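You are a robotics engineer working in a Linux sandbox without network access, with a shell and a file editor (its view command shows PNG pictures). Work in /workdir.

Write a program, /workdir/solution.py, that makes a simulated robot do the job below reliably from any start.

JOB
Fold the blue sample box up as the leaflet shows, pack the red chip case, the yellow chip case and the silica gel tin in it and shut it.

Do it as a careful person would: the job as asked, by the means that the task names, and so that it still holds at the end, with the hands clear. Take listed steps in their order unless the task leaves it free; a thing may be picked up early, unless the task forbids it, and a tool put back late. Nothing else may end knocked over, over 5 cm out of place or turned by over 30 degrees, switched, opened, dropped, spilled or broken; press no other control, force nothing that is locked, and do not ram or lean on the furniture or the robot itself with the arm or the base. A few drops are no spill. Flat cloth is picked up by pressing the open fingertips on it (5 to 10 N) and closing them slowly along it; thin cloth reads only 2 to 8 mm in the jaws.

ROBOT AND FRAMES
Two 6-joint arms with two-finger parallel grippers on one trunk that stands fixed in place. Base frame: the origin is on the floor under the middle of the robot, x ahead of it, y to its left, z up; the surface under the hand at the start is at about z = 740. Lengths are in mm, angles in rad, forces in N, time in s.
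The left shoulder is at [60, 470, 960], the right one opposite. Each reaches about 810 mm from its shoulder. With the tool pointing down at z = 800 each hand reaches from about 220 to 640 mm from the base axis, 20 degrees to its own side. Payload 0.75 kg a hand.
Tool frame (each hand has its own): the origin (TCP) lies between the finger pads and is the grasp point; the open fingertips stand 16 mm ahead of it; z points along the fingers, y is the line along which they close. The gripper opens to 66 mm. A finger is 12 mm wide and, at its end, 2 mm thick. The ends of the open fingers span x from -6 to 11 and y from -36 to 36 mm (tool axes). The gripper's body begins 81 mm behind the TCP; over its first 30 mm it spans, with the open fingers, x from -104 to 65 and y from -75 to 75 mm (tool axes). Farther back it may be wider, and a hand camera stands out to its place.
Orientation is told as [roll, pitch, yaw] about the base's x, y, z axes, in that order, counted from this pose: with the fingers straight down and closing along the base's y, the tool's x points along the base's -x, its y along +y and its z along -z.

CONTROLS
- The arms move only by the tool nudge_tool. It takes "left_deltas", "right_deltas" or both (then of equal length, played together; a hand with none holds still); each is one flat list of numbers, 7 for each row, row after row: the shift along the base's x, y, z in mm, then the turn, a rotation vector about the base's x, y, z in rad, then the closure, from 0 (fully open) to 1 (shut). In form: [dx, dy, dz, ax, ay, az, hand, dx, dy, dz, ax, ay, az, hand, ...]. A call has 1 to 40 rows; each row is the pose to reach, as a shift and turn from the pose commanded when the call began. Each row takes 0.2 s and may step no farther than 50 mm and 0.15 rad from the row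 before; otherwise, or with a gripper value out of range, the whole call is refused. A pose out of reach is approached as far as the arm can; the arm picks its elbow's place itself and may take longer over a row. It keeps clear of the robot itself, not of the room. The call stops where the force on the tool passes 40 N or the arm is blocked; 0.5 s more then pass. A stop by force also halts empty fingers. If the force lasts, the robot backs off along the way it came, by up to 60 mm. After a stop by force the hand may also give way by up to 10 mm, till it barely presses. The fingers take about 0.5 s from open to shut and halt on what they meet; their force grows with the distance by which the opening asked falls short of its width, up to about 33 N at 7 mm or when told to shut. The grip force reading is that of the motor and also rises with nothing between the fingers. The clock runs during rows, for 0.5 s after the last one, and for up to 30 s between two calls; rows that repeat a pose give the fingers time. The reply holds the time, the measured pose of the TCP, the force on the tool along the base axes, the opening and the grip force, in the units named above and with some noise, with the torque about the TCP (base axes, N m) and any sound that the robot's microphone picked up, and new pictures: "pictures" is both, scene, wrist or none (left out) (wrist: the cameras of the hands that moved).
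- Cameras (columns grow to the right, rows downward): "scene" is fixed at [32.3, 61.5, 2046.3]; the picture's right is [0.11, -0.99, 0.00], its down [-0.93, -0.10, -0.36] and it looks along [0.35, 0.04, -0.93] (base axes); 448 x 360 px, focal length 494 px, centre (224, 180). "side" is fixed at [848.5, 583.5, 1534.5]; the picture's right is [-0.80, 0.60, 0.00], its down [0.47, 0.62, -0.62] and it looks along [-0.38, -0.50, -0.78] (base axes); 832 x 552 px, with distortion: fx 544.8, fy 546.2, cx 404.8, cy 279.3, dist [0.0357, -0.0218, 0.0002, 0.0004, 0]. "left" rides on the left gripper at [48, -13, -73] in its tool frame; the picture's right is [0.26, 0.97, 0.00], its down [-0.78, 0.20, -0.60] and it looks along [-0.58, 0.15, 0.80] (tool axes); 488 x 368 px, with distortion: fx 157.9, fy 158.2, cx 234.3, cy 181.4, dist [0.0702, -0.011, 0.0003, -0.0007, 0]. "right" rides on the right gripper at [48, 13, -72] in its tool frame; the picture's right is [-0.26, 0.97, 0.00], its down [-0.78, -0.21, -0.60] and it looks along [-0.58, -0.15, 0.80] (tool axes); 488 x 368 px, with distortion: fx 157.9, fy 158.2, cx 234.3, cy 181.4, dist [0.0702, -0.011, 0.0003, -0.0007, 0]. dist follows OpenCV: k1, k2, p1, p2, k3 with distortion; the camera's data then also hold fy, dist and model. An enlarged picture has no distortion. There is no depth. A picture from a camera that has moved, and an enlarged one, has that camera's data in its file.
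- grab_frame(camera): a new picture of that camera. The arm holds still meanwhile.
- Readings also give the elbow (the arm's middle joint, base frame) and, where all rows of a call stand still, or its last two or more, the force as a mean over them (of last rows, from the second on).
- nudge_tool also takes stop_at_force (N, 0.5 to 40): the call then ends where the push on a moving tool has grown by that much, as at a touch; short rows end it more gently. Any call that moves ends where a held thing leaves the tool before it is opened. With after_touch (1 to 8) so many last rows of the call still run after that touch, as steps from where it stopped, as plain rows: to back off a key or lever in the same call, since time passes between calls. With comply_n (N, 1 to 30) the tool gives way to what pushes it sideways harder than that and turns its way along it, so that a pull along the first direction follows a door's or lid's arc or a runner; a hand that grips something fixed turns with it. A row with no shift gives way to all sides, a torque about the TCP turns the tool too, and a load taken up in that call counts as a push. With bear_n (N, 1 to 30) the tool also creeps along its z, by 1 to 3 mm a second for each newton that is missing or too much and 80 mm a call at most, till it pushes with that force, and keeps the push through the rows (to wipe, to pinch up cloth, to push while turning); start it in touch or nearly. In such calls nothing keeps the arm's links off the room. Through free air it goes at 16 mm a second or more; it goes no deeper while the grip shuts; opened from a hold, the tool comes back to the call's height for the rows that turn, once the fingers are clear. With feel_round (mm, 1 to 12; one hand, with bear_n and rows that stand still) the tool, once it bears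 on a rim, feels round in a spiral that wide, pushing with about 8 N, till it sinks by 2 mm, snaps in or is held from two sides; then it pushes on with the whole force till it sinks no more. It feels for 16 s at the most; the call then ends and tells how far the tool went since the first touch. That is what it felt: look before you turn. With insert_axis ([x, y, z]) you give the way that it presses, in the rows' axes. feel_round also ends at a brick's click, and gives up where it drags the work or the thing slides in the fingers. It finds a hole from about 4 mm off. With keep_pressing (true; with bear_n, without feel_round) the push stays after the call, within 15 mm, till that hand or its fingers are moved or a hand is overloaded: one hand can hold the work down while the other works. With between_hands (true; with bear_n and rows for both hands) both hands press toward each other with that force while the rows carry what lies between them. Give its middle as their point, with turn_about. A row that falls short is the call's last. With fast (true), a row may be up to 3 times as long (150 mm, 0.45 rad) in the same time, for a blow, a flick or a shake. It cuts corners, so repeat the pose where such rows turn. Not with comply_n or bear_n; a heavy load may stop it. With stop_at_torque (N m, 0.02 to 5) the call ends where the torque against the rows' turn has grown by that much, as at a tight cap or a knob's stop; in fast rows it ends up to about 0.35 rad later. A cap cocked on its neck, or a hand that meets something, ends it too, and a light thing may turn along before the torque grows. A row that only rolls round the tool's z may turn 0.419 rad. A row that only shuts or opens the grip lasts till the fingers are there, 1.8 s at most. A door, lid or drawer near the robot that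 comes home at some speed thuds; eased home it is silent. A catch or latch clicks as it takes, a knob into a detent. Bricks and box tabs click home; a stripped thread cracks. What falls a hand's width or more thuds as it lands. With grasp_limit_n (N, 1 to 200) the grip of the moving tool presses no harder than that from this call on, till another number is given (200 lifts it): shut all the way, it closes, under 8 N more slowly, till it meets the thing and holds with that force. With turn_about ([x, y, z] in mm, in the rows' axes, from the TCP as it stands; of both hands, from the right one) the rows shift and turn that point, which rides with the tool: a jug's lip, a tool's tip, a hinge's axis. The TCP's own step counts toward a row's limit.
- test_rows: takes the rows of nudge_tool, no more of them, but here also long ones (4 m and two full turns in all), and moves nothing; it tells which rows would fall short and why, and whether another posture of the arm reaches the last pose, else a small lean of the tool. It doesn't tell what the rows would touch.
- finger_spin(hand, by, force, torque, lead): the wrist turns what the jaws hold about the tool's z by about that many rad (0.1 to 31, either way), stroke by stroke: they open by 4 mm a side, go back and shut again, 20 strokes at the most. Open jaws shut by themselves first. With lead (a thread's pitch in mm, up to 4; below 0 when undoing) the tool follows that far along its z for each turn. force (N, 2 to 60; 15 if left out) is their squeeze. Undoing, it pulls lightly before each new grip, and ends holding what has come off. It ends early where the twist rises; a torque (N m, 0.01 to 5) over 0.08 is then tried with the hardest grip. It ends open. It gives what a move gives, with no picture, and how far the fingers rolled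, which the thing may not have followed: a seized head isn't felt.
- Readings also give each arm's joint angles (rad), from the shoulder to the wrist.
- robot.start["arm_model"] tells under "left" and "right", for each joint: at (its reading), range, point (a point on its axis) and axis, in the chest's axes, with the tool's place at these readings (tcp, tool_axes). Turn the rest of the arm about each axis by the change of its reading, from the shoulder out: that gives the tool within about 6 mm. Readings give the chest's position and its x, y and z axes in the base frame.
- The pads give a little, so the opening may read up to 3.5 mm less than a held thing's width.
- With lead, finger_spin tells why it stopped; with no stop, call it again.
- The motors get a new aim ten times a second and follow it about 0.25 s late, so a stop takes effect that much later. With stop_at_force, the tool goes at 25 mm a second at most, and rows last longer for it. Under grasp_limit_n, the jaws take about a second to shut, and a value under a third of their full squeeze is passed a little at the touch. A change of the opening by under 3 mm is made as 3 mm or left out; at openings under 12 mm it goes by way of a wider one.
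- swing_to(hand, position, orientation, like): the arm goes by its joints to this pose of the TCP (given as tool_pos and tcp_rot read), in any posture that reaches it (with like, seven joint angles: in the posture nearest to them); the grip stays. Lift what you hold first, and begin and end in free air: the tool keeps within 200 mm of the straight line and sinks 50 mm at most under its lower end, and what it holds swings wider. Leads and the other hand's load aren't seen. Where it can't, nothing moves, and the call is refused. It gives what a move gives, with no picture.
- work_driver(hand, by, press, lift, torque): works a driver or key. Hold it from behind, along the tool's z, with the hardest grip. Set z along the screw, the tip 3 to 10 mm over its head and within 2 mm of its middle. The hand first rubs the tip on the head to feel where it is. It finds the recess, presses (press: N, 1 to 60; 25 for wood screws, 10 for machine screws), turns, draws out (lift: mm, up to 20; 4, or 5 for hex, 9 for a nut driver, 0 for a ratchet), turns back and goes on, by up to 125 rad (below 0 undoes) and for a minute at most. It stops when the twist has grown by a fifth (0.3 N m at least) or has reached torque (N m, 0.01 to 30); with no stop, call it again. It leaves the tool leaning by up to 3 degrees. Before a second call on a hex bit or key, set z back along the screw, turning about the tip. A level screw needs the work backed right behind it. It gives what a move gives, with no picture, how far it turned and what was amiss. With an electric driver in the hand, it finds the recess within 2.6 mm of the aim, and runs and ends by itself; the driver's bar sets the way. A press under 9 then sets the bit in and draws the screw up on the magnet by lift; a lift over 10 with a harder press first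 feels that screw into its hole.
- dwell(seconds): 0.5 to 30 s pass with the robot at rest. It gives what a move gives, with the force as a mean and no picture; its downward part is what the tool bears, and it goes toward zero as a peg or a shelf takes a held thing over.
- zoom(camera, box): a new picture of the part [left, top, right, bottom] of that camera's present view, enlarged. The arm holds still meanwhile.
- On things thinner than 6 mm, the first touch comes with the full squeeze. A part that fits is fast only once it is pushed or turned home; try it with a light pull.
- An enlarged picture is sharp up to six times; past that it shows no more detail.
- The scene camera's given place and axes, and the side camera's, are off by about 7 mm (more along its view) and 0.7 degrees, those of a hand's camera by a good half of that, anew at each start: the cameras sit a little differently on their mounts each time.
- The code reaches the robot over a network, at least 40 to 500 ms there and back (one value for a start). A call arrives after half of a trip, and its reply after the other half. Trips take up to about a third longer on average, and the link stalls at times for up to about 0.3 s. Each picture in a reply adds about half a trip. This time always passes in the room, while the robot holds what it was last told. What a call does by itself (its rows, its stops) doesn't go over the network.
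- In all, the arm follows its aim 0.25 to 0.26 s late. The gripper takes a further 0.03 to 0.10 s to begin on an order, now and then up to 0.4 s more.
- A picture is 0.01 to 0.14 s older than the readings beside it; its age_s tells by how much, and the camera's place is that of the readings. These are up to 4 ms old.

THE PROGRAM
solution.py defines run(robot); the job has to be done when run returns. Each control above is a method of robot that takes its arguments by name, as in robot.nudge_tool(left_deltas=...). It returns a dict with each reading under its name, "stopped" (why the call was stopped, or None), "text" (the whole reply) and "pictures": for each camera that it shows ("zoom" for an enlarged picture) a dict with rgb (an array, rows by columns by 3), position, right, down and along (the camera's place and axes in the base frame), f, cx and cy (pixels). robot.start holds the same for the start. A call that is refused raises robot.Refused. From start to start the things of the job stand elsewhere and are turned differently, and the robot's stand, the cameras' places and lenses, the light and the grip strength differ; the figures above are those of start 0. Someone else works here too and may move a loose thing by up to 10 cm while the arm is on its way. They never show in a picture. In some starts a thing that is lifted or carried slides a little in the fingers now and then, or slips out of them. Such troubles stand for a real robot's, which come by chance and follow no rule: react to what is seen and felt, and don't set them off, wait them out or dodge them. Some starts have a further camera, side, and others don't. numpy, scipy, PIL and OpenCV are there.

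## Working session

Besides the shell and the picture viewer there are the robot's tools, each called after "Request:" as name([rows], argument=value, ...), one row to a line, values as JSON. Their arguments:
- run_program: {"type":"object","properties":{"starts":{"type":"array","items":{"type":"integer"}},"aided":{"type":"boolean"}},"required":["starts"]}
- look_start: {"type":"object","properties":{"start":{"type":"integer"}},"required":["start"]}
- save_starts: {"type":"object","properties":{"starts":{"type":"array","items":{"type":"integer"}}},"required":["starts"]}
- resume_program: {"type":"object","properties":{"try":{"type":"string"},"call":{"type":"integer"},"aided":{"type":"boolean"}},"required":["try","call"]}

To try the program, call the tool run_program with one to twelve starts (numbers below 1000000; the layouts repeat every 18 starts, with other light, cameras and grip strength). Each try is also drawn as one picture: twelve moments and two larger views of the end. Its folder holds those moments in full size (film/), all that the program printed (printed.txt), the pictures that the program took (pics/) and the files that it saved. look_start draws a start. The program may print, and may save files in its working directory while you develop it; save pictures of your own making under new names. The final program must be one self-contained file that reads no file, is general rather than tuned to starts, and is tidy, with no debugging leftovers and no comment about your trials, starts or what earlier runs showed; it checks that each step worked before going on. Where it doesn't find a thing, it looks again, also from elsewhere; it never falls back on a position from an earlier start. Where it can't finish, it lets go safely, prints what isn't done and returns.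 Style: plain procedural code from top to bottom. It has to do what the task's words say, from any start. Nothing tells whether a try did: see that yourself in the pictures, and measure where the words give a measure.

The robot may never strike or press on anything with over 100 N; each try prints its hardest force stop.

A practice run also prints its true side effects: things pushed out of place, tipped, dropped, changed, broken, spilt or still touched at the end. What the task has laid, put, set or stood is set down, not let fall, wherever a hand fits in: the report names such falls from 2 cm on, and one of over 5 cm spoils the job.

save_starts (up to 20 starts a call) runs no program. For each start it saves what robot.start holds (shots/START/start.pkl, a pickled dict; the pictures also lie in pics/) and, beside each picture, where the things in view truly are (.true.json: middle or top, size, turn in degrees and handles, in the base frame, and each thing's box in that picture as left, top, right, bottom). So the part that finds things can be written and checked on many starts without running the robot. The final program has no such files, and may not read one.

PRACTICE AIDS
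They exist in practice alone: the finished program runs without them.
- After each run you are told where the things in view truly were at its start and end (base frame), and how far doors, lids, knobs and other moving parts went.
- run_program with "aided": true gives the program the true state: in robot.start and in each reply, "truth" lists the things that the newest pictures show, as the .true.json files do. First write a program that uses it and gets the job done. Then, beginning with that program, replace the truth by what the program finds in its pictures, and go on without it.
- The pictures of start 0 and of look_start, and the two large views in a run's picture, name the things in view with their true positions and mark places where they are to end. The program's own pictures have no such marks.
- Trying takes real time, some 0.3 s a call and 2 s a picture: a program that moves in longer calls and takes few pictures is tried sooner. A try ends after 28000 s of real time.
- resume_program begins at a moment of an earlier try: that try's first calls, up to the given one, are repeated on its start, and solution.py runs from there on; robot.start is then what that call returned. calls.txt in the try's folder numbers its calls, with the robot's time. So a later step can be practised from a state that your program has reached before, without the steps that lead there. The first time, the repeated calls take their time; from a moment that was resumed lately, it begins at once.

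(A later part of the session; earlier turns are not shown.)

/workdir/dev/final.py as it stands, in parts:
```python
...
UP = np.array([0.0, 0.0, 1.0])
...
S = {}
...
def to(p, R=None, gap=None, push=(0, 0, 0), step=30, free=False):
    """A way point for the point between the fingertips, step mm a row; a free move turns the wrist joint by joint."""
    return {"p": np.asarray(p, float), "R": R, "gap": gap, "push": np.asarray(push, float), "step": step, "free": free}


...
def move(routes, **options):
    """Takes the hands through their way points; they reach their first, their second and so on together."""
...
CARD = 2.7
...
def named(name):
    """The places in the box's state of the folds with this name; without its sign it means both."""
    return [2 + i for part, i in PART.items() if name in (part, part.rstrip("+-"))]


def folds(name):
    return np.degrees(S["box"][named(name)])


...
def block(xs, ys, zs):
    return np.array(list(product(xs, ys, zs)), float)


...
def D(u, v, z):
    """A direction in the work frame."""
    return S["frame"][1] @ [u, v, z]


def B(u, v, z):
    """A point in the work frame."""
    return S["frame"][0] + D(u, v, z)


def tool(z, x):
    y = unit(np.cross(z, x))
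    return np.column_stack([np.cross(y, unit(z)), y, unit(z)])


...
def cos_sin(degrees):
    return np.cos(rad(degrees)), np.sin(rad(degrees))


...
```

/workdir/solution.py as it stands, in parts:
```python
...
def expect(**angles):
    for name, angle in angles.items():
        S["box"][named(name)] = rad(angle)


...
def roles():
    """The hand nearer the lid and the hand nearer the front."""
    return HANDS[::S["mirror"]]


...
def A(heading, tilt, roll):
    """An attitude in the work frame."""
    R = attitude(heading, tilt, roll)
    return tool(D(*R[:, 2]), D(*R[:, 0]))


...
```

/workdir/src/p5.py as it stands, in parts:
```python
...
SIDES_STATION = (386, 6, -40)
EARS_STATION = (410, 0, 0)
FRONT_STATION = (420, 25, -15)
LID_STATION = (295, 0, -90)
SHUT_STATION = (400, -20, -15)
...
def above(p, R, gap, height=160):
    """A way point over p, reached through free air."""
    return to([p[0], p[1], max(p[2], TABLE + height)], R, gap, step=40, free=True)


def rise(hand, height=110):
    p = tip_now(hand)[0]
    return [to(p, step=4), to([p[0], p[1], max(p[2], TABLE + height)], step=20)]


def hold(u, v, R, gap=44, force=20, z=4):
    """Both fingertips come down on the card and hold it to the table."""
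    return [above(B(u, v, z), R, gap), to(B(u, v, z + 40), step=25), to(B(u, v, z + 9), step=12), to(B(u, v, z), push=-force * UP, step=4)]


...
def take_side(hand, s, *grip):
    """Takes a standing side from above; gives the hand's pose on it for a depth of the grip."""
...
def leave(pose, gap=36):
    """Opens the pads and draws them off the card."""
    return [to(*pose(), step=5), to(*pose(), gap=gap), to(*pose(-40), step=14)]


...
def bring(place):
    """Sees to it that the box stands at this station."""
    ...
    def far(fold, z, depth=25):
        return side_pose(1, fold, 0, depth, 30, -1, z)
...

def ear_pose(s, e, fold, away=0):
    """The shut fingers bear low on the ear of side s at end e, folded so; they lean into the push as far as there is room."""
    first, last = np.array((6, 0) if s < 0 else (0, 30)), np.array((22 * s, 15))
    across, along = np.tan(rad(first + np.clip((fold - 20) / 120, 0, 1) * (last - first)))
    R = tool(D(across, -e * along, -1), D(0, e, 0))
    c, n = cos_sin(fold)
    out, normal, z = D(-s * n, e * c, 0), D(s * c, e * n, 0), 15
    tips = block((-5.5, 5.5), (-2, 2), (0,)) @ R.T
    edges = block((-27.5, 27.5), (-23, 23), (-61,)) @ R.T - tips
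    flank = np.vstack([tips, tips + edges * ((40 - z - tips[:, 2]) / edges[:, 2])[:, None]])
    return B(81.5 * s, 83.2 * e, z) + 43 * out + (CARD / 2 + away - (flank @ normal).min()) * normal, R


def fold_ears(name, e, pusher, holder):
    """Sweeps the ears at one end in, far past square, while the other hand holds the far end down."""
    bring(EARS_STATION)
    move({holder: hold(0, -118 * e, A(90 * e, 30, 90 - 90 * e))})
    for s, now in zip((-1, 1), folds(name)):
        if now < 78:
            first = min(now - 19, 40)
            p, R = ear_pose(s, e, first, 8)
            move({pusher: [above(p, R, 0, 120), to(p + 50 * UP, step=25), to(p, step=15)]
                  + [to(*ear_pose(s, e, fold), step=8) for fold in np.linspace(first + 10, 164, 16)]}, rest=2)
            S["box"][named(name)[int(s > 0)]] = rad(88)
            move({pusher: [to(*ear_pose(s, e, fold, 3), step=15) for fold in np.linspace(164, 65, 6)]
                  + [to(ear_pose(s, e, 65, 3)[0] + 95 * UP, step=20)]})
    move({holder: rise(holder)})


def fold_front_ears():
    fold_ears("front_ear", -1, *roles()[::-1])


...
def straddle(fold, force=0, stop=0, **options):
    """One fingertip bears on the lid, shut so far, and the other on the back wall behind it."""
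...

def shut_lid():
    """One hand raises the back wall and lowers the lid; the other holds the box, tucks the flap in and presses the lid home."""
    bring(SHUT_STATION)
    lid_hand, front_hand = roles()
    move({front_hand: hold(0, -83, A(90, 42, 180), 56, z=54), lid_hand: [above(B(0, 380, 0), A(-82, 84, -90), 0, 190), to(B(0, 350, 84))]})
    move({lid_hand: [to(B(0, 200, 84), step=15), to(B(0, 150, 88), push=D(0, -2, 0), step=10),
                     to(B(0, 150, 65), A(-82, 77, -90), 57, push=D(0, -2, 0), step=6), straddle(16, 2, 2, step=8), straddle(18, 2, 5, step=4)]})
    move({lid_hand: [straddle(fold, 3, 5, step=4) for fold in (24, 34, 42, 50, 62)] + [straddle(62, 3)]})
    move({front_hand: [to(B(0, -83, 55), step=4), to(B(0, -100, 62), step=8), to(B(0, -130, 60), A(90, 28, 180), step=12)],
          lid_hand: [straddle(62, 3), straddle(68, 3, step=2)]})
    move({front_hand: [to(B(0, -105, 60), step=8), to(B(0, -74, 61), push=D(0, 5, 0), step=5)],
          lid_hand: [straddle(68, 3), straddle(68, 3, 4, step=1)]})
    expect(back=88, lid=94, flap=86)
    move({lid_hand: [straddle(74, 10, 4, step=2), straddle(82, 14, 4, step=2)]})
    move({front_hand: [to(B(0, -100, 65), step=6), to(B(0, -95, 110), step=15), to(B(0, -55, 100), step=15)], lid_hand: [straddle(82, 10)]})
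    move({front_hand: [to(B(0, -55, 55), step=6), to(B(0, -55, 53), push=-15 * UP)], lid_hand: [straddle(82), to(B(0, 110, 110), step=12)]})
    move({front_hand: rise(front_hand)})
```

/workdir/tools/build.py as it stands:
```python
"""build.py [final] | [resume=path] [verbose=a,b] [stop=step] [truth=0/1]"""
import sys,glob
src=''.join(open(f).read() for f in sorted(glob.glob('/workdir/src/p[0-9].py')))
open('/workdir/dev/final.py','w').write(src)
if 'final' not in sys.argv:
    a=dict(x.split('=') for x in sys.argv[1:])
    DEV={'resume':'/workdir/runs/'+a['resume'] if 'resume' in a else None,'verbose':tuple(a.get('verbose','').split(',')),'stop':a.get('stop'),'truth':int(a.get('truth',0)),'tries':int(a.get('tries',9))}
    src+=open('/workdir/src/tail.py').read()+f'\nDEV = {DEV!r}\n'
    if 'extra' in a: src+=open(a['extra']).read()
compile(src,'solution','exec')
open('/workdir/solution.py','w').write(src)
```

```bash
cd /workdir
for r in 028 031; do echo == $r; grep -E "ear |free" runs/${r}_start0/printed.txt | cut -c1-250 | head -12; done; cat runs/031_start0/solution.py | head -40; grep -n "ear" runs/041_start0/printed.txt | head -4 | cut -c1-250
```

```text
== 028
free t=133 | [397,21,742]-48.0 lside=73 rside=70
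ear -1 1 to 150 t=150 | l [-38,48,31] e[0,4,0] 0d F[0,0,-1] g0.0 | [398,22,741]-48.0 lbear=132 lside=72 rside=70
  free t=155 | [398,22,741]-48.0 lbear=71 lside=71 rside=70
ear 1 1 to 150 t=168 | l [62,58,41] e[5,4,10] 1d F[0,0,1] g0.0 | [394,27,741]-46.0 lbear=71 lside=71 rbear=148 rside=62
  free t=173 | [394,27,741]-46.0 lbear=71 lside=71 rbear=77 rside=62
ear 1 -1 to 150 t=196 | r [31,-52,31] e[0,-2,0] 1d F[0,-4,0] g0.0 | [395,26,741]-46.0 lbear=71 lside=71 rbear=77 rfear=135 rside=73
  free t=200 | [395,26,741]-46.0 lbear=71 lside=71 rbear=77 rfear=73 rside=69
ear -1 -1 to 150 t=212 | r [-56,-54,31] e[-1,-2,0] 0d F[1,-3,0] g0.0 | [395,26,741]-46.0 lbear=71 lfear=129 lside=73 rbear=77 rfear=73 rside=69
  free t=216 | [395,26,741]-46.0 lbear=71 lfear=69 lside=65 rbear=77 rfear=73 rside=69
== 031
free t=146 | [399,20,742]-47.0 lbear=-27 lfear=-27 lside=91 rbear=-14 rfear=-13 rside=88
ear -1 1 to 150 t=164 | l [-37,47,30] e[1,3,-1] 1d F[5,2,0] g0.0 | [400,21,741]-47.0 lbear=143 lfear=-27 lside=92 rbear=-14 rfear=-13 rside=88
  free t=168 | [400,21,741]-47.0 lbear=76 lfear=-27 lside=87 rbear=-14 rfear=-13 rside=88
ear 1 1 to 150 t=182 | l [61,122,43] e[4,69,12] 6d F[4,13,5] g0.0 | [399,22,744]-47.0 pitch-1 roll-0 bwall=-6 lbear=76 lfear=-27 lside=87 rbear=17 rfear=-13 rside=112
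  free t=187 | [399,23,741]-47.0 lbear=76 lfear=-27 lside=87 rfear=-13 rside=88
ear 1 -1 to 150 t=209 | r [29,-52,32] e[-3,-2,1] 0d F[0,0,0] g0.0 | [400,23,741]-47.0 lbear=76 lfear=-27 lside=87 rfear=141 rside=92
  free t=214 | [400,23,741]-47.0 lbear=76 lfear=-27 lside=87 rfear=75 rside=85
ear -1 -1 to 150 t=226 | r [-57,-57,31] e[-1,-4,0] 1d F[1,-4,0] g0.0 | [401,23,741]-47.0 lbear=76 lfear=140 lside=92 rfear=75 rside=85
  free t=230 | [401,23,741]-47.0 lbear=76 lfear=75 lside=90 rfear=75 rside=85
import sys,pickle,time; sys.path.insert(0,'/workdir/dev')
from steps import *
def run(robot):
    resume(robot,'/workdir/runs/028_start0/cp_sides.pkl')
    sync()
    hands = ((L, -1, A(-30, 45, -90)), (F, 1, A(150, 45, 90)))
    N=lambda s,a: D(-s*np.sin(rad(a)),0,np.cos(rad(a)))
    move({h: [to(B(s * 150, 0, 70), R, 0, free=True), to(B(s * 140, 0, 22), step=15)] for h, s, R in hands})
    move({h: [to(side_point(s, a), step=8, push=N(s,a)*(a>50)*3.5) for a in np.linspace(40, 130, 10)] for h, s, R in hands}, rest=2); look(f'pushed 130')
    for a,f in ((140,7),(150,11),(160,15),(170,20),(178,25)):
        move({h: [to(side_point(s, a), step=3, push=N(s,a)*f)] for h, s, R in hands}, rest=2); look(f'pushed {a}')
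    move({h: [to(side_point(s, a), step=12) for a in np.linspace(170, 70, 8)] + [to(B(s * 130, 0, 90), step=20)] for h, s, R in hands}); look('free', [])
    sync(); checkpoint('pushed')
    fold_ears(); checkpoint('ears')
1:ridge t=350 | r [-3,-82,53] e[-3,0,1] 0d F[-1,-1,23] g58.6 | [419,18,742]-16.0 fwall=90 iwall=97 lbear=76 lside=90 rside=90 wtop=82
2:ear 1 1 to 170 t=371 | l [63,33,30] e[-1,1,-1] 1d F[-2,1,-1] g0.0 | [413,7,744]-16.0 pitch-2 roll-0 bwall=-2 fwall=90 iwall=85 lbear=76 lside=90 rbear=168 rside=90 wtop=95
3:  free t=376 | [413,6,743]-16.0 pitch-1 roll-0 fwall=90 iwall=85 lbear=76 lside=90 rbear=91 rside=90 wtop=95
5:handle t=385 | l [-59,300,158] e[1,0,-2] 0d F[2,-1,-1] g65.9 | r [82,9,27] e[0,-1,3] 0d F[-2,-3,0] g1.9 | [414,5,742]-16.0 fwall=90 iwall=85 lbear=76 lside=90 rbear=91 rside=90 wtop=95
```

```bash
cd /workdir; python3 - <<'EOF'
s=open('src/p5.py').read()
old=s[s.index('def ear_pose('):s.index('def fold_front_ears(')]
new='''def ear_pose(s, e, fold, away=0):
    """The flank of the shut fingers bears on the ear of side s at end e, folded so."""
    R = tool(D(0.2 * s + 0.1, -0.35 * e, -1), D(0, -e, 0))
    c, n = cos_sin(fold)
    out, normal, z = D(-s * n, e * c, 0), D(s * c, e * n, 0), 26
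    tips = block((-5.5, 5.5), (-2, 2), (0,)) @ R.T
    edges = block((-27.5, 27.5), (-23, 23), (-61,)) @ R.T - tips
    tops = tips + edges * ((47 - z - tips[:, 2]) / edges[:, 2])[:, None]
    return (B(81.5 * s, 83.2 * e, z) + (42 - tops.mean(0) @ out) * out
            + (CARD / 2 + away - (np.vstack([tips, tops]) @ normal).min()) * normal), R


def fold_ears(name, e, pusher, holder):
    """Sweeps the ears at one end in, far past square, while the other hand keeps their side upright."""
    bring(FRONT_STATION)
    for s, now in zip((-1, 1), folds(name)):
        if now < 78:
            pose, first = take_side(holder, s, -30 * e, 35 * e, -e), min(now - 19, 40)
            p, R = ear_pose(s, e, first, 8)
            move({holder: [to(*pose(), push=D(2 * s, 0, -6))], pusher: [above(p, R, 0, 120), to(p + 40 * UP, step=25), to(p, step=15)]})
            move({pusher: [to(*ear_pose(s, e, fold), step=8) for fold in np.linspace(first + 10, 164, 16)]}, rest=2)
            S["box"][named(name)[int(s > 0)]] = rad(88)
            move({pusher: [to(*ear_pose(s, e, fold, 3), step=15) for fold in np.linspace(164, 65, 6)]
                  + [to(ear_pose(s, e, 65, 3)[0] + D(0, 40 * e, 90), step=20)]})
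            move({holder: leave(pose)})


'''
s=s.replace(old,new).replace('EARS_STATION = (410, 0, 0)\nFRONT_STATION = (420, 25, -15)','FRONT_STATION = (412, 8, -4)')
open('src/p5.py','w').write(s)
EOF
python3 tools/build.py truth=1 verbose=all tries=1 resume=049_start0/cp_fold_front_ears.pkl && python3 tools/dry2.py 0 | grep -B1 "^  "
```

```text
(no output)
```

Request:
resume_program(try="049_start0", call=62, aided=true)

```text
start 0: the program ran to its end; ended at 696 s after 211 calls; force stops 0; side effects: none; picture: runs/050_start0/film.png
truly, at the start (base frame, mm): blue sample box middle [434.0, 20.0, 741.0], turned -3.0 degrees; red chip case middle [616.0, -199.0, 749.0], turned -67.0 degrees; blue sample box inside top [434.0, 22.0, 743.0], turned -3.0 degrees; yellow chip case middle [430.0, -234.0, 749.0], turned 151.0 degrees; silica gel tin middle [633.0, 447.0, 748.0], turned -105.0 degrees; blue sample box left front ear middle [322.0, -87.0, 741.0], turned to -0.0 degrees (shut 90.0, open 0.0); blue sample box left lid wing middle [347.0, 247.0, 741.0], turned to 0.0 degrees (shut 90.0, open 0.0); blue sample box wall top middle [428.0, -121.0, 741.0], turned to -0.0 degrees (shut 90.0, open 0.0); blue sample box inner wall middle [426.0, -149.0, 741.0], turned to -0.0 degrees (shut 90.0, open 0.0); blue sample box front wall middle [429.0, -92.0, 741.0], turned to -0.0 degrees (shut 90.0, open 0.0); blue sample box left back ear middle [332.0, 137.0, 741.0], turned to 0.0 degrees (shut 90.0, open 0.0); blue sample box lid middle [443.0, 239.0, 741.0], turned to 0.0 degrees (shut 90.0, open 0.0); blue sample box back wall middle [439.0, 132.0, 741.0], turned to -0.0 degrees (shut 90.0, open 0.0); blue sample box left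 side middle [327.0, 25.0, 741.0], turned to -0.0 degrees (shut 90.0, open 0.0); blue sample box lid flap middle [448.0, 342.0, 741.0], turned to 0.0 degrees (shut 90.0, open 0.0); blue sample box right lid wing middle [540.0, 238.0, 741.0], turned to 0.0 degrees (shut 90.0, open 0.0)
truly, at the end (base frame, mm): blue sample box middle [403.0, -21.0, 741.0], turned -15.0 degrees; red chip case middle [616.0, -199.0, 749.0], turned -67.0 degrees; blue sample box inside top [404.0, -19.0, 743.0], turned -15.0 degrees; yellow chip case middle [448.0, -170.0, 749.0], turned 148.0 degrees; silica gel tin middle [633.0, 447.0, 748.0], turned -105.0 degrees; blue sample box left lid wing middle [356.0, 96.0, 865.0], turned to 92.2 degrees (shut 90.0, open 0.0); blue sample box lid flap middle [430.0, 77.0, 951.0], turned to 68.7 degrees (shut 90.0, open 0.0); blue sample box lid middle [435.0, 95.0, 862.0], turned to 40.1 degrees (shut 90.0, open 0.0); blue sample box wall top middle [381.0, -101.0, 793.0], turned to 80.5 degrees (shut 90.0, open 0.0); blue sample box front wall middle [380.0, -104.0, 767.0], turned to 89.5 degrees (shut 90.0, open 0.0); blue sample box left front ear middle [331.0, -88.0, 766.0], turned to 89.6 degrees (shut 90.0, open 0.0); blue sample box inner wall middle [382.0, -98.0, 768.0], turned to 98.6 degrees (shut 90.0, open 0.0); blue sample box right front ear middle [431.0, -115.0, 767.0], turned to 89.6 degrees (shut 90.0, open 0.0); blue sample box left back ear middle [375.0, 74.0, 766.0], turned to 88.2 degrees (shut 90.0, open 0.0); blue sample box back wall middle [430.0, 79.0, 761.0], turned to 49.5 degrees (shut 90.0, open 0.0); blue sample box right lid wing middle [503.0, 56.0, 865.0], turned to 92.0 degrees (shut 90.0, open 0.0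)
truly, parts that move: blue sample box left front ear turns from 90 (shut) to 0 (open) degrees: -0 at the start, -32.7 to 157.6 on the way, 89.6 at the end; blue sample box left lid wing turns from 90 (shut) to 0 (open) degrees: 0 at the start, 0 to 172 on the way, 92.2 at the end; blue sample box wall top turns from 90 (shut) to 0 (open) degrees: -0 at the start, -0 to 98.8 on the way, 80.5 at the end; blue sample box inner wall turns from 90 (shut) to 0 (open) degrees: -0 at the start, -0 to 109.6 on the way, 98.6 at the end; blue sample box front wall turns from 90 (shut) to 0 (open) degrees: -0 at the start, -0 to 90.6 on the way, 89.5 at the end; blue sample box left back ear turns from 90 (shut) to 0 (open) degrees: 0 at the start, -33 to 161 on the way, 88.2 at the end; blue sample box lid turns from 90 (shut) to 0 (open) degrees: 0 at the start, -1.4 to 67 on the way, 40.1 at the end; blue sample box back wall turns from 90 (shut) to 0 (open) degrees: -0 at the start, -0.5 to 90.5 on the way, 49.5 at the end
_wings call 222
  c225 t558 | r [-2,189,5] e[-2,0,1] F[-3,2,23] g54.0 | l [-170,219,129] e[0,1,-1] F[1,2,0] g0.0 | (299,-1,-89) tilt27 back+26
  c227 t565 | l [-52,219,7] e[-5,1,-2] F[-5,-3,7] g0.0 | (299,-1,-89) tilt27 w- 172
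  c229 t569 | l [-122,217,89] e[0,-1,-2] F[1,-1,-1] g0.0 | (299,-1,-89) tilt27 w- 93
  c231 t576 | r [130,201,159] e[0,1,-1] F[-3,3,-1] g54.0 | (289,-3,-89) 
  c234 t592 | l [-1,188,4] e[-1,-1,0] F[-2,-2,22] g53.7 | r [170,218,130] e[0,0,0] F[0,1,-1] g0.0 | (299,-3,-89) tilt26 
  c236 t599 | r [50,217,7] e[3,-1,-3] F[4,-3,8] g0.0 | (299,-3,-89) tilt26 w+ 172
  c238 t603 | r [122,219,91] e[0,1,1] F[-1,2,0] g0.0 | (299,-3,-89) tilt26 w+ 93
  c240 t610 | l [-128,202,157] e[1,2,-3] F[3,3,-1] g53.7 | (290,-4,-89) 
 look13 t617 (290,-4,-89) fr+90 top+80 in+100 back+26 flap+53 s- 91 fe- 90 be- 87 w- 93 s+ 91 fe+ 90 be+ 86 w+ 93 | err 3.4,0.7,0.5  cpu1
== shut_lid call 242
  c244 t622 | l [-79,11,89] e[0,1,1] F[0,0,-1] g39.7 | (290,-4,-89) 
  c246 t626 | l [-81,11,25] e[0,1,0] F[0,0,0] g1.9 | (291,-5,-89) 
  c248 t630 | l [-14,34,30] e[0,0,2] F[-3,-1,0] g1.9 | (398,-19,-15) tilt1 
  c250 t634 | l [-82,11,93] e[0,1,0] F[4,-3,0] g35.9 | (398,-19,-15) 
 look14 t640 (398,-19,-15) fr+90 top+80 in+100 back+26 flap+53 s- 91 fe- 90 be- 87 w- 93 s+ 91 fe+ 90 be+ 86 w+ 93 | err 2.2,0.6,0.5  cpu1
  c255 t651 | r [-1,-86,52] e[-1,-3,-2] F[-3,-5,17] g56.7 | l [0,350,84] e[0,0,0] F[-1,1,0] g0.0 | (399,-18,-15) 
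  c257 t660 | l [-2,83,64] e[-2,1,-1] F[-4,10,2] g57.5 | (400,-18,-16) back+90 lid+18 be- 91 be+ 91
  c259 t664 | l [-1,71,55] e[-1,1,-1] F[0,2,1] g54.5 | (400,-18,-15) lid+62
  c261 t669 | r [-2,-131,59] e[-2,-1,-1] F[0,0,-2] g57.0 | l [0,68,53] e[0,-1,0] F[0,1,1] g51.6 | (400,-22,-15) lid+67 be- 90 be+ 90
  c263 t673 | r [1,-75,60] e[1,-1,-1] F[1,-4,-2] g57.2 | l [1,67,57] e[1,-2,3] F[-3,6,7] g51.8 | (401,-24,-15) lid+62 flap+91
  c265 t676 | l [0,59,59] e[0,-8,11] F[-2,6,19] g50.2 | (398,-32,-15) lid+64 flap+111
  c267 t680 | r [6,-65,92] e[6,-10,-8] F[1,-4,-5] g57.0 | l [7,65,65] e[7,-2,17] F[-7,7,21] g50.2 | (405,-35,-15) back+87 lid+58 flap+116
  c269 t685 | r [0,-59,46] e[0,-4,-7] F[1,2,10] g57.0 | l [1,110,108] e[1,0,-2] F[4,-1,0] g49.4 | (404,-19,-15) back+63 lid+47
  c271 t689 | r [-1,-59,107] e[0,-1,-3] F[0,0,0] g57.0 | (404,-20,-16) flap+69
 look15 t695 (403,-21,-15) fr+90 top+80 in+99 back+50 lid+40 flap+69 s- 91 fe- 90 be- 88 w- 92 s+ 91 fe+ 90 be+ 90 w+ 92 | err 2.1,0.0,-0.2 back:+45 lid:+45 flap:+17  cpu1
GAVE UP DEV: no more tries
```

```bash
cd /workdir
grep -E "^==|look|heard|STOP" runs/050_start0/printed.txt | cut -c1-200; sed -n '/== crease_front/,/== crease_back/p' runs/050_start0/printed.txt | cut -c1-170 | grep -v look
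```

```text
== fold_front_ears call 62
 look4 t175 (409,7,-4) s- 88 fe--14 be--14 s+ 88 fe+-16 be+-17 | err 2.5,1.0,0.1  cpu0
 look5 t244 (411,6,-3) s- 88 fe- 86 be--14 s+ 89 fe+ 86 be+-17 | err 2.7,0.7,-0.0  cpu1
== fold_back_ears call 98
 look6 t312 (414,6,-4) s- 88 fe- 86 be- 87 s+ 89 fe+ 86 be+ 86 | err 2.5,0.2,0.5  cpu1
== crease_front call 124
 look7 t365 (414,9,-3) fr+28 s- 88 fe- 86 be- 87 s+ 88 fe+ 86 be+ 86 | err 2.6,0.3,-0.3  cpu0
== roll_front call 145
     heard click, click
 look8 t419 (417,6,-3) fr+90 top+79 in+100 s- 90 fe- 90 be- 87 s+ 90 fe+ 90 be+ 86 | err 2.6,0.7,0.5 fe+:-4  cpu0
== crease_back call 168
 look9 t458 (416,5,-2) fr+90 top+79 in+100 back+31 s- 92 fe- 90 be- 88 s+ 90 fe+ 90 be+ 86 | err 1.8,-0.0,0.1  cpu0
== crease_flap call 186
 look10 t494 (417,4,-2) fr+90 top+79 in+100 back+30 flap+53 s- 92 fe- 90 be- 88 s+ 91 fe+ 90 be+ 86 | err 2.4,0.4,0.2  cpu0
== crease_wings call 202
 look11 t518 (293,1,-89) fr+90 top+79 in+100 back+30 flap+53 s- 91 fe- 90 be- 87 s+ 91 fe+ 90 be+ 86 | err 2.5,0.7,-0.1  cpu0
 look12 t544 (289,-2,-89) fr+90 top+79 in+100 back+28 flap+53 s- 91 fe- 90 be- 87 w- 48 s+ 91 fe+ 90 be+ 86 w+ 51 | err 3.1,0.1,0.5 back:+10 lid:-11  cpu0
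== press_wings call 222
 look13 t617 (290,-4,-89) fr+90 top+80 in+100 back+26 flap+53 s- 91 fe- 90 be- 87 w- 93 s+ 91 fe+ 90 be+ 86 w+ 93 | err 3.4,0.7,0.5  cpu1
== shut_lid call 242
 look14 t640 (398,-19,-15) fr+90 top+80 in+100 back+26 flap+53 s- 91 fe- 90 be- 87 w- 93 s+ 91 fe+ 90 be+ 86 w+ 93 | err 2.2,0.6,0.5  cpu1
 look15 t695 (403,-21,-15) fr+90 top+80 in+99 back+50 lid+40 flap+69 s- 91 fe- 90 be- 88 w- 92 s+ 91 fe+ 90 be+ 90 w+ 92 | err 2.1,0.0,-0.2 back:+45 lid:+45 flap:+17  cpu1
== crease_front call 124
  c126 t317 | l [-84,-21,90] e[0,-1,3] F[0,-2,-1] g40.0 | (414,6,-4) 
  c128 t320 | l [-81,-21,26] e[1,-1,2] F[2,-2,2] g1.9 | (415,6,-3) 
  c130 t326 | l [-81,-17,56] e[0,0,0] F[2,-2,-1] g1.9 | r [30,-220,46] e[2,1,9] F[-4,-1,12] g64.5 | (414,7,-4) tilt6 back+2 s- 86
  c132 t329 | r [36,-153,46] e[8,-2,10] F[1,-3,9] g64.8 | (414,7,-4) tilt6 
  c134 t333 | l [-81,-20,99] e[0,0,-1] F[1,-1,-1] g35.9 | (415,8,-3) tilt4 fr+3 top+3 in+2 s- 88
  c137 t345 | l [-24,25,5] e[0,1,1] F[-2,2,18] g35.9 | (414,9,-3) fr+19
  c139 t350 | r [32,-99,97] e[4,-6,-1] F[-1,-2,0] g65.9 | (414,9,-3) fr+61 top+6 in+5 fe+ 87
  c141 t354 | r [30,-210,54] e[2,1,2] F[2,0,0] g65.9 | (414,9,-3) fr+28
  c143 t358 | l [-24,25,109] e[0,0,-1] F[0,0,0] g35.9 | (414,9,-3) 
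== roll_front call 145
  c148 t377 | l [-27,25,5] e[-3,1,1] F[-5,6,22] g34.8 | r [26,-206,24] e[-2,-1,-1] F[0,0,-1] g0.0 | (415,8,-3) 
  c150 t383 | r [31,-120,68] e[3,-2,0] F[-1,-1,-2] g36.2 | (415,8,-3) fr+85 top+6 in+6 fe- 89 fe+ 89
  c152 t388 | r [26,-88,47] e[-2,-1,-5] F[1,2,13] g36.5 | (415,8,-3) fr+91 top+99 in+15 s- 90 fe- 92 s+ 90 fe+ 92
  c154 t392 | r [24,-78,9] e[-4,3,1] F[-3,-1,1] g65.9 | (415,8,-3) top+97 in+39 fe- 90 fe+ 90
  c156 t396 | r [27,-85,7] e[-1,-2,-1] F[2,1,0] g8.4 | (417,6,-3) top+71 in+110
  c158 t398 | r [29,-82,22] e[1,1,2] F[1,3,0] g16.5 | (417,6,-3) 
  c160 t400 | r [29,-85,21] e[1,-2,1] F[-4,-6,1] g8.9 | (417,6,-3) 
     heard click, click
  c162 t404 | r [30,-85,7] e[2,-2,-5] F[5,5,8] g8.9 | (417,6,-3) top+80 in+101
  c164 t408 | r [28,-83,110] e[0,0,0] F[1,1,0] g36.5 | (417,6,-3) in+100
  c166 t413 | l [-23,24,110] e[1,-1,0] F[3,-3,-1] g34.8 | (417,6,-3) 
== crease_back call 168
```

View /workdir/runs/050_start0/film.png

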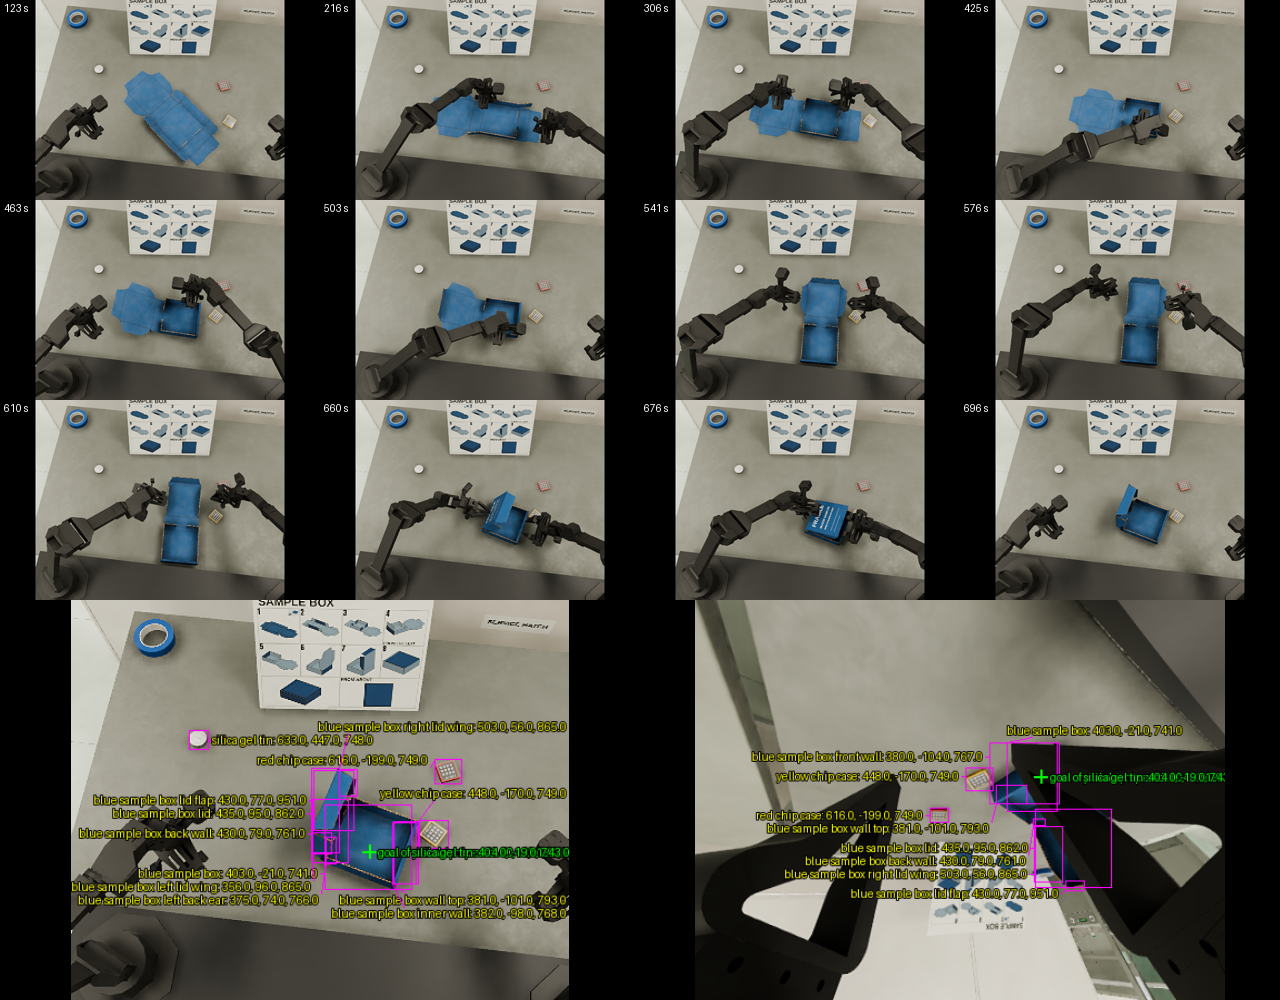

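```bash
cd /workdir; python3 - <<'EOF'
s=open('src/p5.py').read()
old=s[s.index('def shut_lid('):]
new='''def on_flap(lid, flap, force=0, off=0, **options):
    """The fingertips bear on the flap's face, with the lid shut and the flap folded so far."""
    (c, n), (fc, fn) = cos_sin(lid), cos_sin(lid + flap)
    off += CARD / 2 + 5.5 * abs(np.sin(rad(lid + flap - 135)))
    return to(B(0, 86.6 - 163 * n - 30 * fn - off * fc, 52.3 + 163 * c + 30 * fc - off * fn), A(90, 45, 180),
              push=force * D(0, n, -c), **options)


def shut_lid():
    """One hand raises the back wall and lowers the lid; the other holds the box, tucks the flap in and presses the lid home."""
    bring(SHUT_STATION)
    lid_hand, front_hand = roles()
    flap = folds("flap")[0]
    move({front_hand: hold(0, -83, A(90, 42, 180), 56, z=54), lid_hand: [above(B(0, 380, 0), A(-82, 84, -90), 0, 190), to(B(0, 350, 84))]})
    move({lid_hand: [to(B(0, 200, 84), step=15), to(B(0, 150, 88), push=D(0, -2, 0), step=10),
                     to(B(0, 150, 65), A(-82, 77, -90), 57, push=D(0, -2, 0), step=6), straddle(16, 2, 2, step=8), straddle(18, 2, 5, step=4)]})
    move({lid_hand: [straddle(fold, 3, 5, step=4) for fold in (24, 34, 42, 50, 60)] + [straddle(60, 3, 1)]})
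    move({front_hand: [to(B(0, -83, 56), step=4), to(B(0, -125, 70), step=10), to(B(0, -125, 145), step=15), on_flap(60, flap, off=14, step=10)]})
    expect(back=88, lid=94, flap=86)
    tuck = [(60, flap, 0), (60, 0.6 * flap + 42, 2), (61, 0.3 * flap + 72, 3), (64, 104, 4), (69, 107, 4), (74, 107, 4), (78, 106, 4)]
    move({front_hand: [on_flap(*stage, step=3) for stage in tuck], lid_hand: [straddle(lid, 3, 1 + force) for lid, _, force in tuck]})
    move({lid_hand: [straddle(80, 12, 4)]})
    move({front_hand: [to(B(0, -100, 68), step=5), to(B(0, -95, 110), step=15), to(B(0, -55, 100), step=15)], lid_hand: [straddle(84, 12, 1)]})
    move({front_hand: [to(B(0, -55, 55), step=6), to(B(0, -55, 53), push=-15 * UP)], lid_hand: [straddle(86, 4), straddle(86)]})
    move({lid_hand: [to(B(0, 110, 110), step=12)]})
    move({front_hand: rise(front_hand)})


'''
s=s.replace(old,new)
open('src/p5.py','w').write(s)
EOF
python3 tools/build.py truth=1 verbose=all tries=1 resume=050_start0/cp_shut_lid.pkl && python3 tools/dry2.py 0 | grep -B1 "^  "; python3 - <<'EOF'
s=open('/workdir/solution.py').read()
s=s.replace('''    move({front_hand: [on_flap(*stage, step=3) for stage in tuck], lid_hand: [straddle(lid, 3, 1 + force) for lid, _, force in tuck]})
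''','''    for stage in tuck: move({front_hand: [on_flap(*stage, step=3)], lid_hand: [straddle(stage[0], 3, 1 + stage[2])]})
''')
open('/workdir/solution.py','w').write(s)
EOF
```

```text
(no output)
```

Request:
resume_program(try="050_start0", call=242, aided=true)

```text
start 0: the program ran to its end; ended at 713 s after 45 calls; force stops 0; side effects: none; picture: runs/051_start0/film.png
truly, at the start (base frame, mm): blue sample box middle [434.0, 20.0, 741.0], turned -3.0 degrees; red chip case middle [616.0, -199.0, 749.0], turned -67.0 degrees; blue sample box inside top [434.0, 22.0, 743.0], turned -3.0 degrees; yellow chip case middle [430.0, -234.0, 749.0], turned 151.0 degrees; silica gel tin middle [633.0, 447.0, 748.0], turned -105.0 degrees; blue sample box left front ear middle [322.0, -87.0, 741.0], turned to -0.0 degrees (shut 90.0, open 0.0); blue sample box left lid wing middle [347.0, 247.0, 741.0], turned to 0.0 degrees (shut 90.0, open 0.0); blue sample box wall top middle [428.0, -121.0, 741.0], turned to -0.0 degrees (shut 90.0, open 0.0); blue sample box inner wall middle [426.0, -149.0, 741.0], turned to -0.0 degrees (shut 90.0, open 0.0); blue sample box front wall middle [429.0, -92.0, 741.0], turned to -0.0 degrees (shut 90.0, open 0.0); blue sample box left back ear middle [332.0, 137.0, 741.0], turned to 0.0 degrees (shut 90.0, open 0.0); blue sample box lid middle [443.0, 239.0, 741.0], turned to 0.0 degrees (shut 90.0, open 0.0); blue sample box back wall middle [439.0, 132.0, 741.0], turned to -0.0 degrees (shut 90.0, open 0.0); blue sample box left side middle [327.0, 25.0, 741.0], turned to -0.0 degrees (shut 90.0, open 0.0); blue sample box lid flap middle [448.0, 342.0, 741.0], turned to 0.0 degrees (shut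 90.0, open 0.0); blue sample box right lid wing middle [540.0, 238.0, 741.0], turned to 0.0 degrees (shut 90.0, open 0.0)
truly, at the end (base frame, mm): blue sample box middle [394.0, -25.0, 742.0], turned -14.0 degrees; red chip case middle [616.0, -199.0, 749.0], turned -67.0 degrees; blue sample box inside top [394.0, -23.0, 743.0], turned -14.0 degrees; yellow chip case middle [448.0, -172.0, 749.0], turned 150.0 degrees; silica gel tin middle [633.0, 447.0, 748.0], turned -105.0 degrees; blue sample box wall top middle [374.0, -106.0, 793.0], turned to 79.5 degrees (shut 90.0, open 0.0); blue sample box front wall middle [373.0, -109.0, 767.0], turned to 89.6 degrees (shut 90.0, open 0.0); blue sample box left front ear middle [324.0, -93.0, 766.0], turned to 89.6 degrees (shut 90.0, open 0.0); blue sample box inner wall middle [375.0, -102.0, 769.0], turned to 99.5 degrees (shut 90.0, open 0.0); blue sample box lid flap middle [376.0, -98.0, 766.0], turned to 85.6 degrees (shut 90.0, open 0.0); blue sample box right front ear middle [424.0, -118.0, 767.0], turned to 89.6 degrees (shut 90.0, open 0.0); blue sample box left back ear middle [362.0, 69.0, 766.0], turned to 89.5 degrees (shut 90.0, open 0.0); blue sample box back wall middle [414.0, 60.0, 767.0], turned to 87.6 degrees (shut 90.0, open 0.0); blue sample box lid middle [395.0, -18.0, 790.0], turned to 94.2 degrees (shut 90.0, open 0.0); blue sample box left side middle [315.0, -5.0, 767.0], turned to 91.3 degrees (shut 90.0, open 0.0); blue sample box left lid wing middle [321.0, -2.0, 770.0], turned to 92.3 degrees (shut 90.0, open 0.0)
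truly, parts that move: blue sample box left front ear turns from 90 (shut) to 0 (open) degrees: -0 at the start, -14 to 157.6 on the way, 89.6 at the end; blue sample box left lid wing turns from 90 (shut) to 0 (open) degrees: 0 at the start, 0 to 172 on the way, 92.3 at the end; blue sample box wall top turns from 90 (shut) to 0 (open) degrees: -0 at the start, -0 to 98.8 on the way, 79.5 at the end; blue sample box inner wall turns from 90 (shut) to 0 (open) degrees: -0 at the start, -0 to 109.6 on the way, 99.5 at the end; blue sample box front wall turns from 90 (shut) to 0 (open) degrees: -0 at the start, -0 to 90.6 on the way, 89.6 at the end; blue sample box left back ear turns from 90 (shut) to 0 (open) degrees: 0 at the start, -14.3 to 161 on the way, 89.5 at the end; blue sample box lid turns from 90 (shut) to 0 (open) degrees: 0 at the start, -1.2 to 94.7 on the way, 94.2 at the end; blue sample box back wall turns from 90 (shut) to 0 (open) degrees: -0 at the start, -0.5 to 90.5 on the way, 87.6 at the end
== shut_lid call 242
  c244 t621 | l [-81,10,89] e[-2,0,1] F[-1,-1,0] g39.7 | (290,-4,-89) 
  c246 t625 | l [-81,11,25] e[0,1,1] F[0,-1,-1] g1.9 | (291,-5,-88) 
  c248 t630 | l [-14,34,30] e[0,0,1] F[-2,-2,-1] g1.9 | (398,-19,-15) tilt1 
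  c250 t633 | l [-82,11,93] e[0,1,0] F[0,-2,-1] g36.2 | (398,-18,-15) 
 look14 t639 (398,-18,-15) fr+90 top+80 in+100 back+26 flap+53 s- 91 fe- 90 be- 87 w- 93 s+ 91 fe+ 90 be+ 86 w+ 93 | err 2.1,-0.0,0.5  cpu0
  c255 t650 | r [-1,-86,53] e[-1,-3,-1] F[-2,-5,20] g56.7 | l [0,350,85] e[0,0,1] F[1,-1,0] g0.0 | (398,-18,-15) 
  c257 t659 | l [-2,82,63] e[-2,0,-1] F[-1,9,-1] g57.0 | (399,-18,-15) back+90 lid+18 be- 90 be+ 90
  c259 t664 | l [-1,70,55] e[-1,0,-1] F[1,3,0] g54.3 | (399,-18,-15) lid+61
  c261 t671 | r [2,-80,105] e[2,-4,-1] F[-2,-5,0] g57.0 | (398,-21,-15) flap+83 be- 90 be+ 90
  c263 t673 | r [2,-81,119] e[2,0,0] F[2,0,0] g57.0 | l [-2,67,56] e[-2,-3,0] F[1,1,0] g54.3 | (398,-22,-15) flap+67
  c265 t675 | r [1,-77,111] e[1,-2,-1] F[0,-2,2] g57.0 | l [-3,66,55] e[-3,-4,0] F[4,3,0] g54.3 | (397,-22,-15) lid+62 flap+82
  c267 t678 | r [0,-72,102] e[0,-3,-2] F[-1,-4,0] g57.0 | l [-3,65,56] e[-3,-4,0] F[1,4,2] g54.3 | (397,-24,-15) back+88 lid+63 flap+101
  c269 t680 | r [-4,-64,92] e[-4,-2,-2] F[-1,-4,0] g57.0 | l [-4,62,57] e[-4,-7,2] F[0,3,3] g54.3 | (396,-25,-15) back+90 lid+61 flap+126
  c271 t682 | r [-3,-63,79] e[-3,-1,-2] F[0,-2,-2] g57.0 | l [-7,54,58] e[-7,-15,5] F[0,0,3] g51.6 | (391,-33,-14) lid+63 flap+132
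  c273 t685 | r [-4,-62,69] e[-4,2,1] F[0,0,-1] g57.0 | l [-9,52,56] e[-9,-15,5] F[1,1,6] g51.6 | (389,-34,-14) lid+68 flap+136
  c275 t687 | r [-4,-63,57] e[-4,2,0] F[2,1,-2] g57.0 | l [-10,50,54] e[-10,-18,4] F[0,1,4] g51.3 | (389,-34,-14) back+90 lid+71 flap+139
  c277 t690 | l [-10,50,54] e[-10,-18,5] F[3,0,12] g50.2 | (389,-35,-14) back+88 lid+75 flap+141
  c279 t695 | r [-1,-57,99] e[-1,-2,-1] F[-1,-1,0] g57.0 | l [-12,57,41] e[-12,-10,-7] F[-2,-1,6] g49.4 | (390,-29,-13) lid+95 flap+95
  c281 t699 | r [0,-56,53] e[0,-1,0] F[-1,-1,14] g56.7 | l [-1,67,47] e[-1,1,0] F[-3,2,0] g48.6 | (393,-25,-14) flap+86
  c283 t702 | l [1,110,111] e[1,0,1] F[1,-1,-1] g48.6 | (393,-25,-14) 
  c285 t706 | r [-1,-55,111] e[0,1,1] F[2,2,-1] g57.0 | (394,-25,-14) 
 look15 t713 (394,-25,-14) fr+90 top+80 in+100 back+88 lid+94 flap+86 s- 91 fe- 90 be- 90 w- 92 s+ 91 fe+ 90 be+ 90 w+ 92 | err 16.9,-2.5,0.2 be+:-4  cpu1
DONE
```

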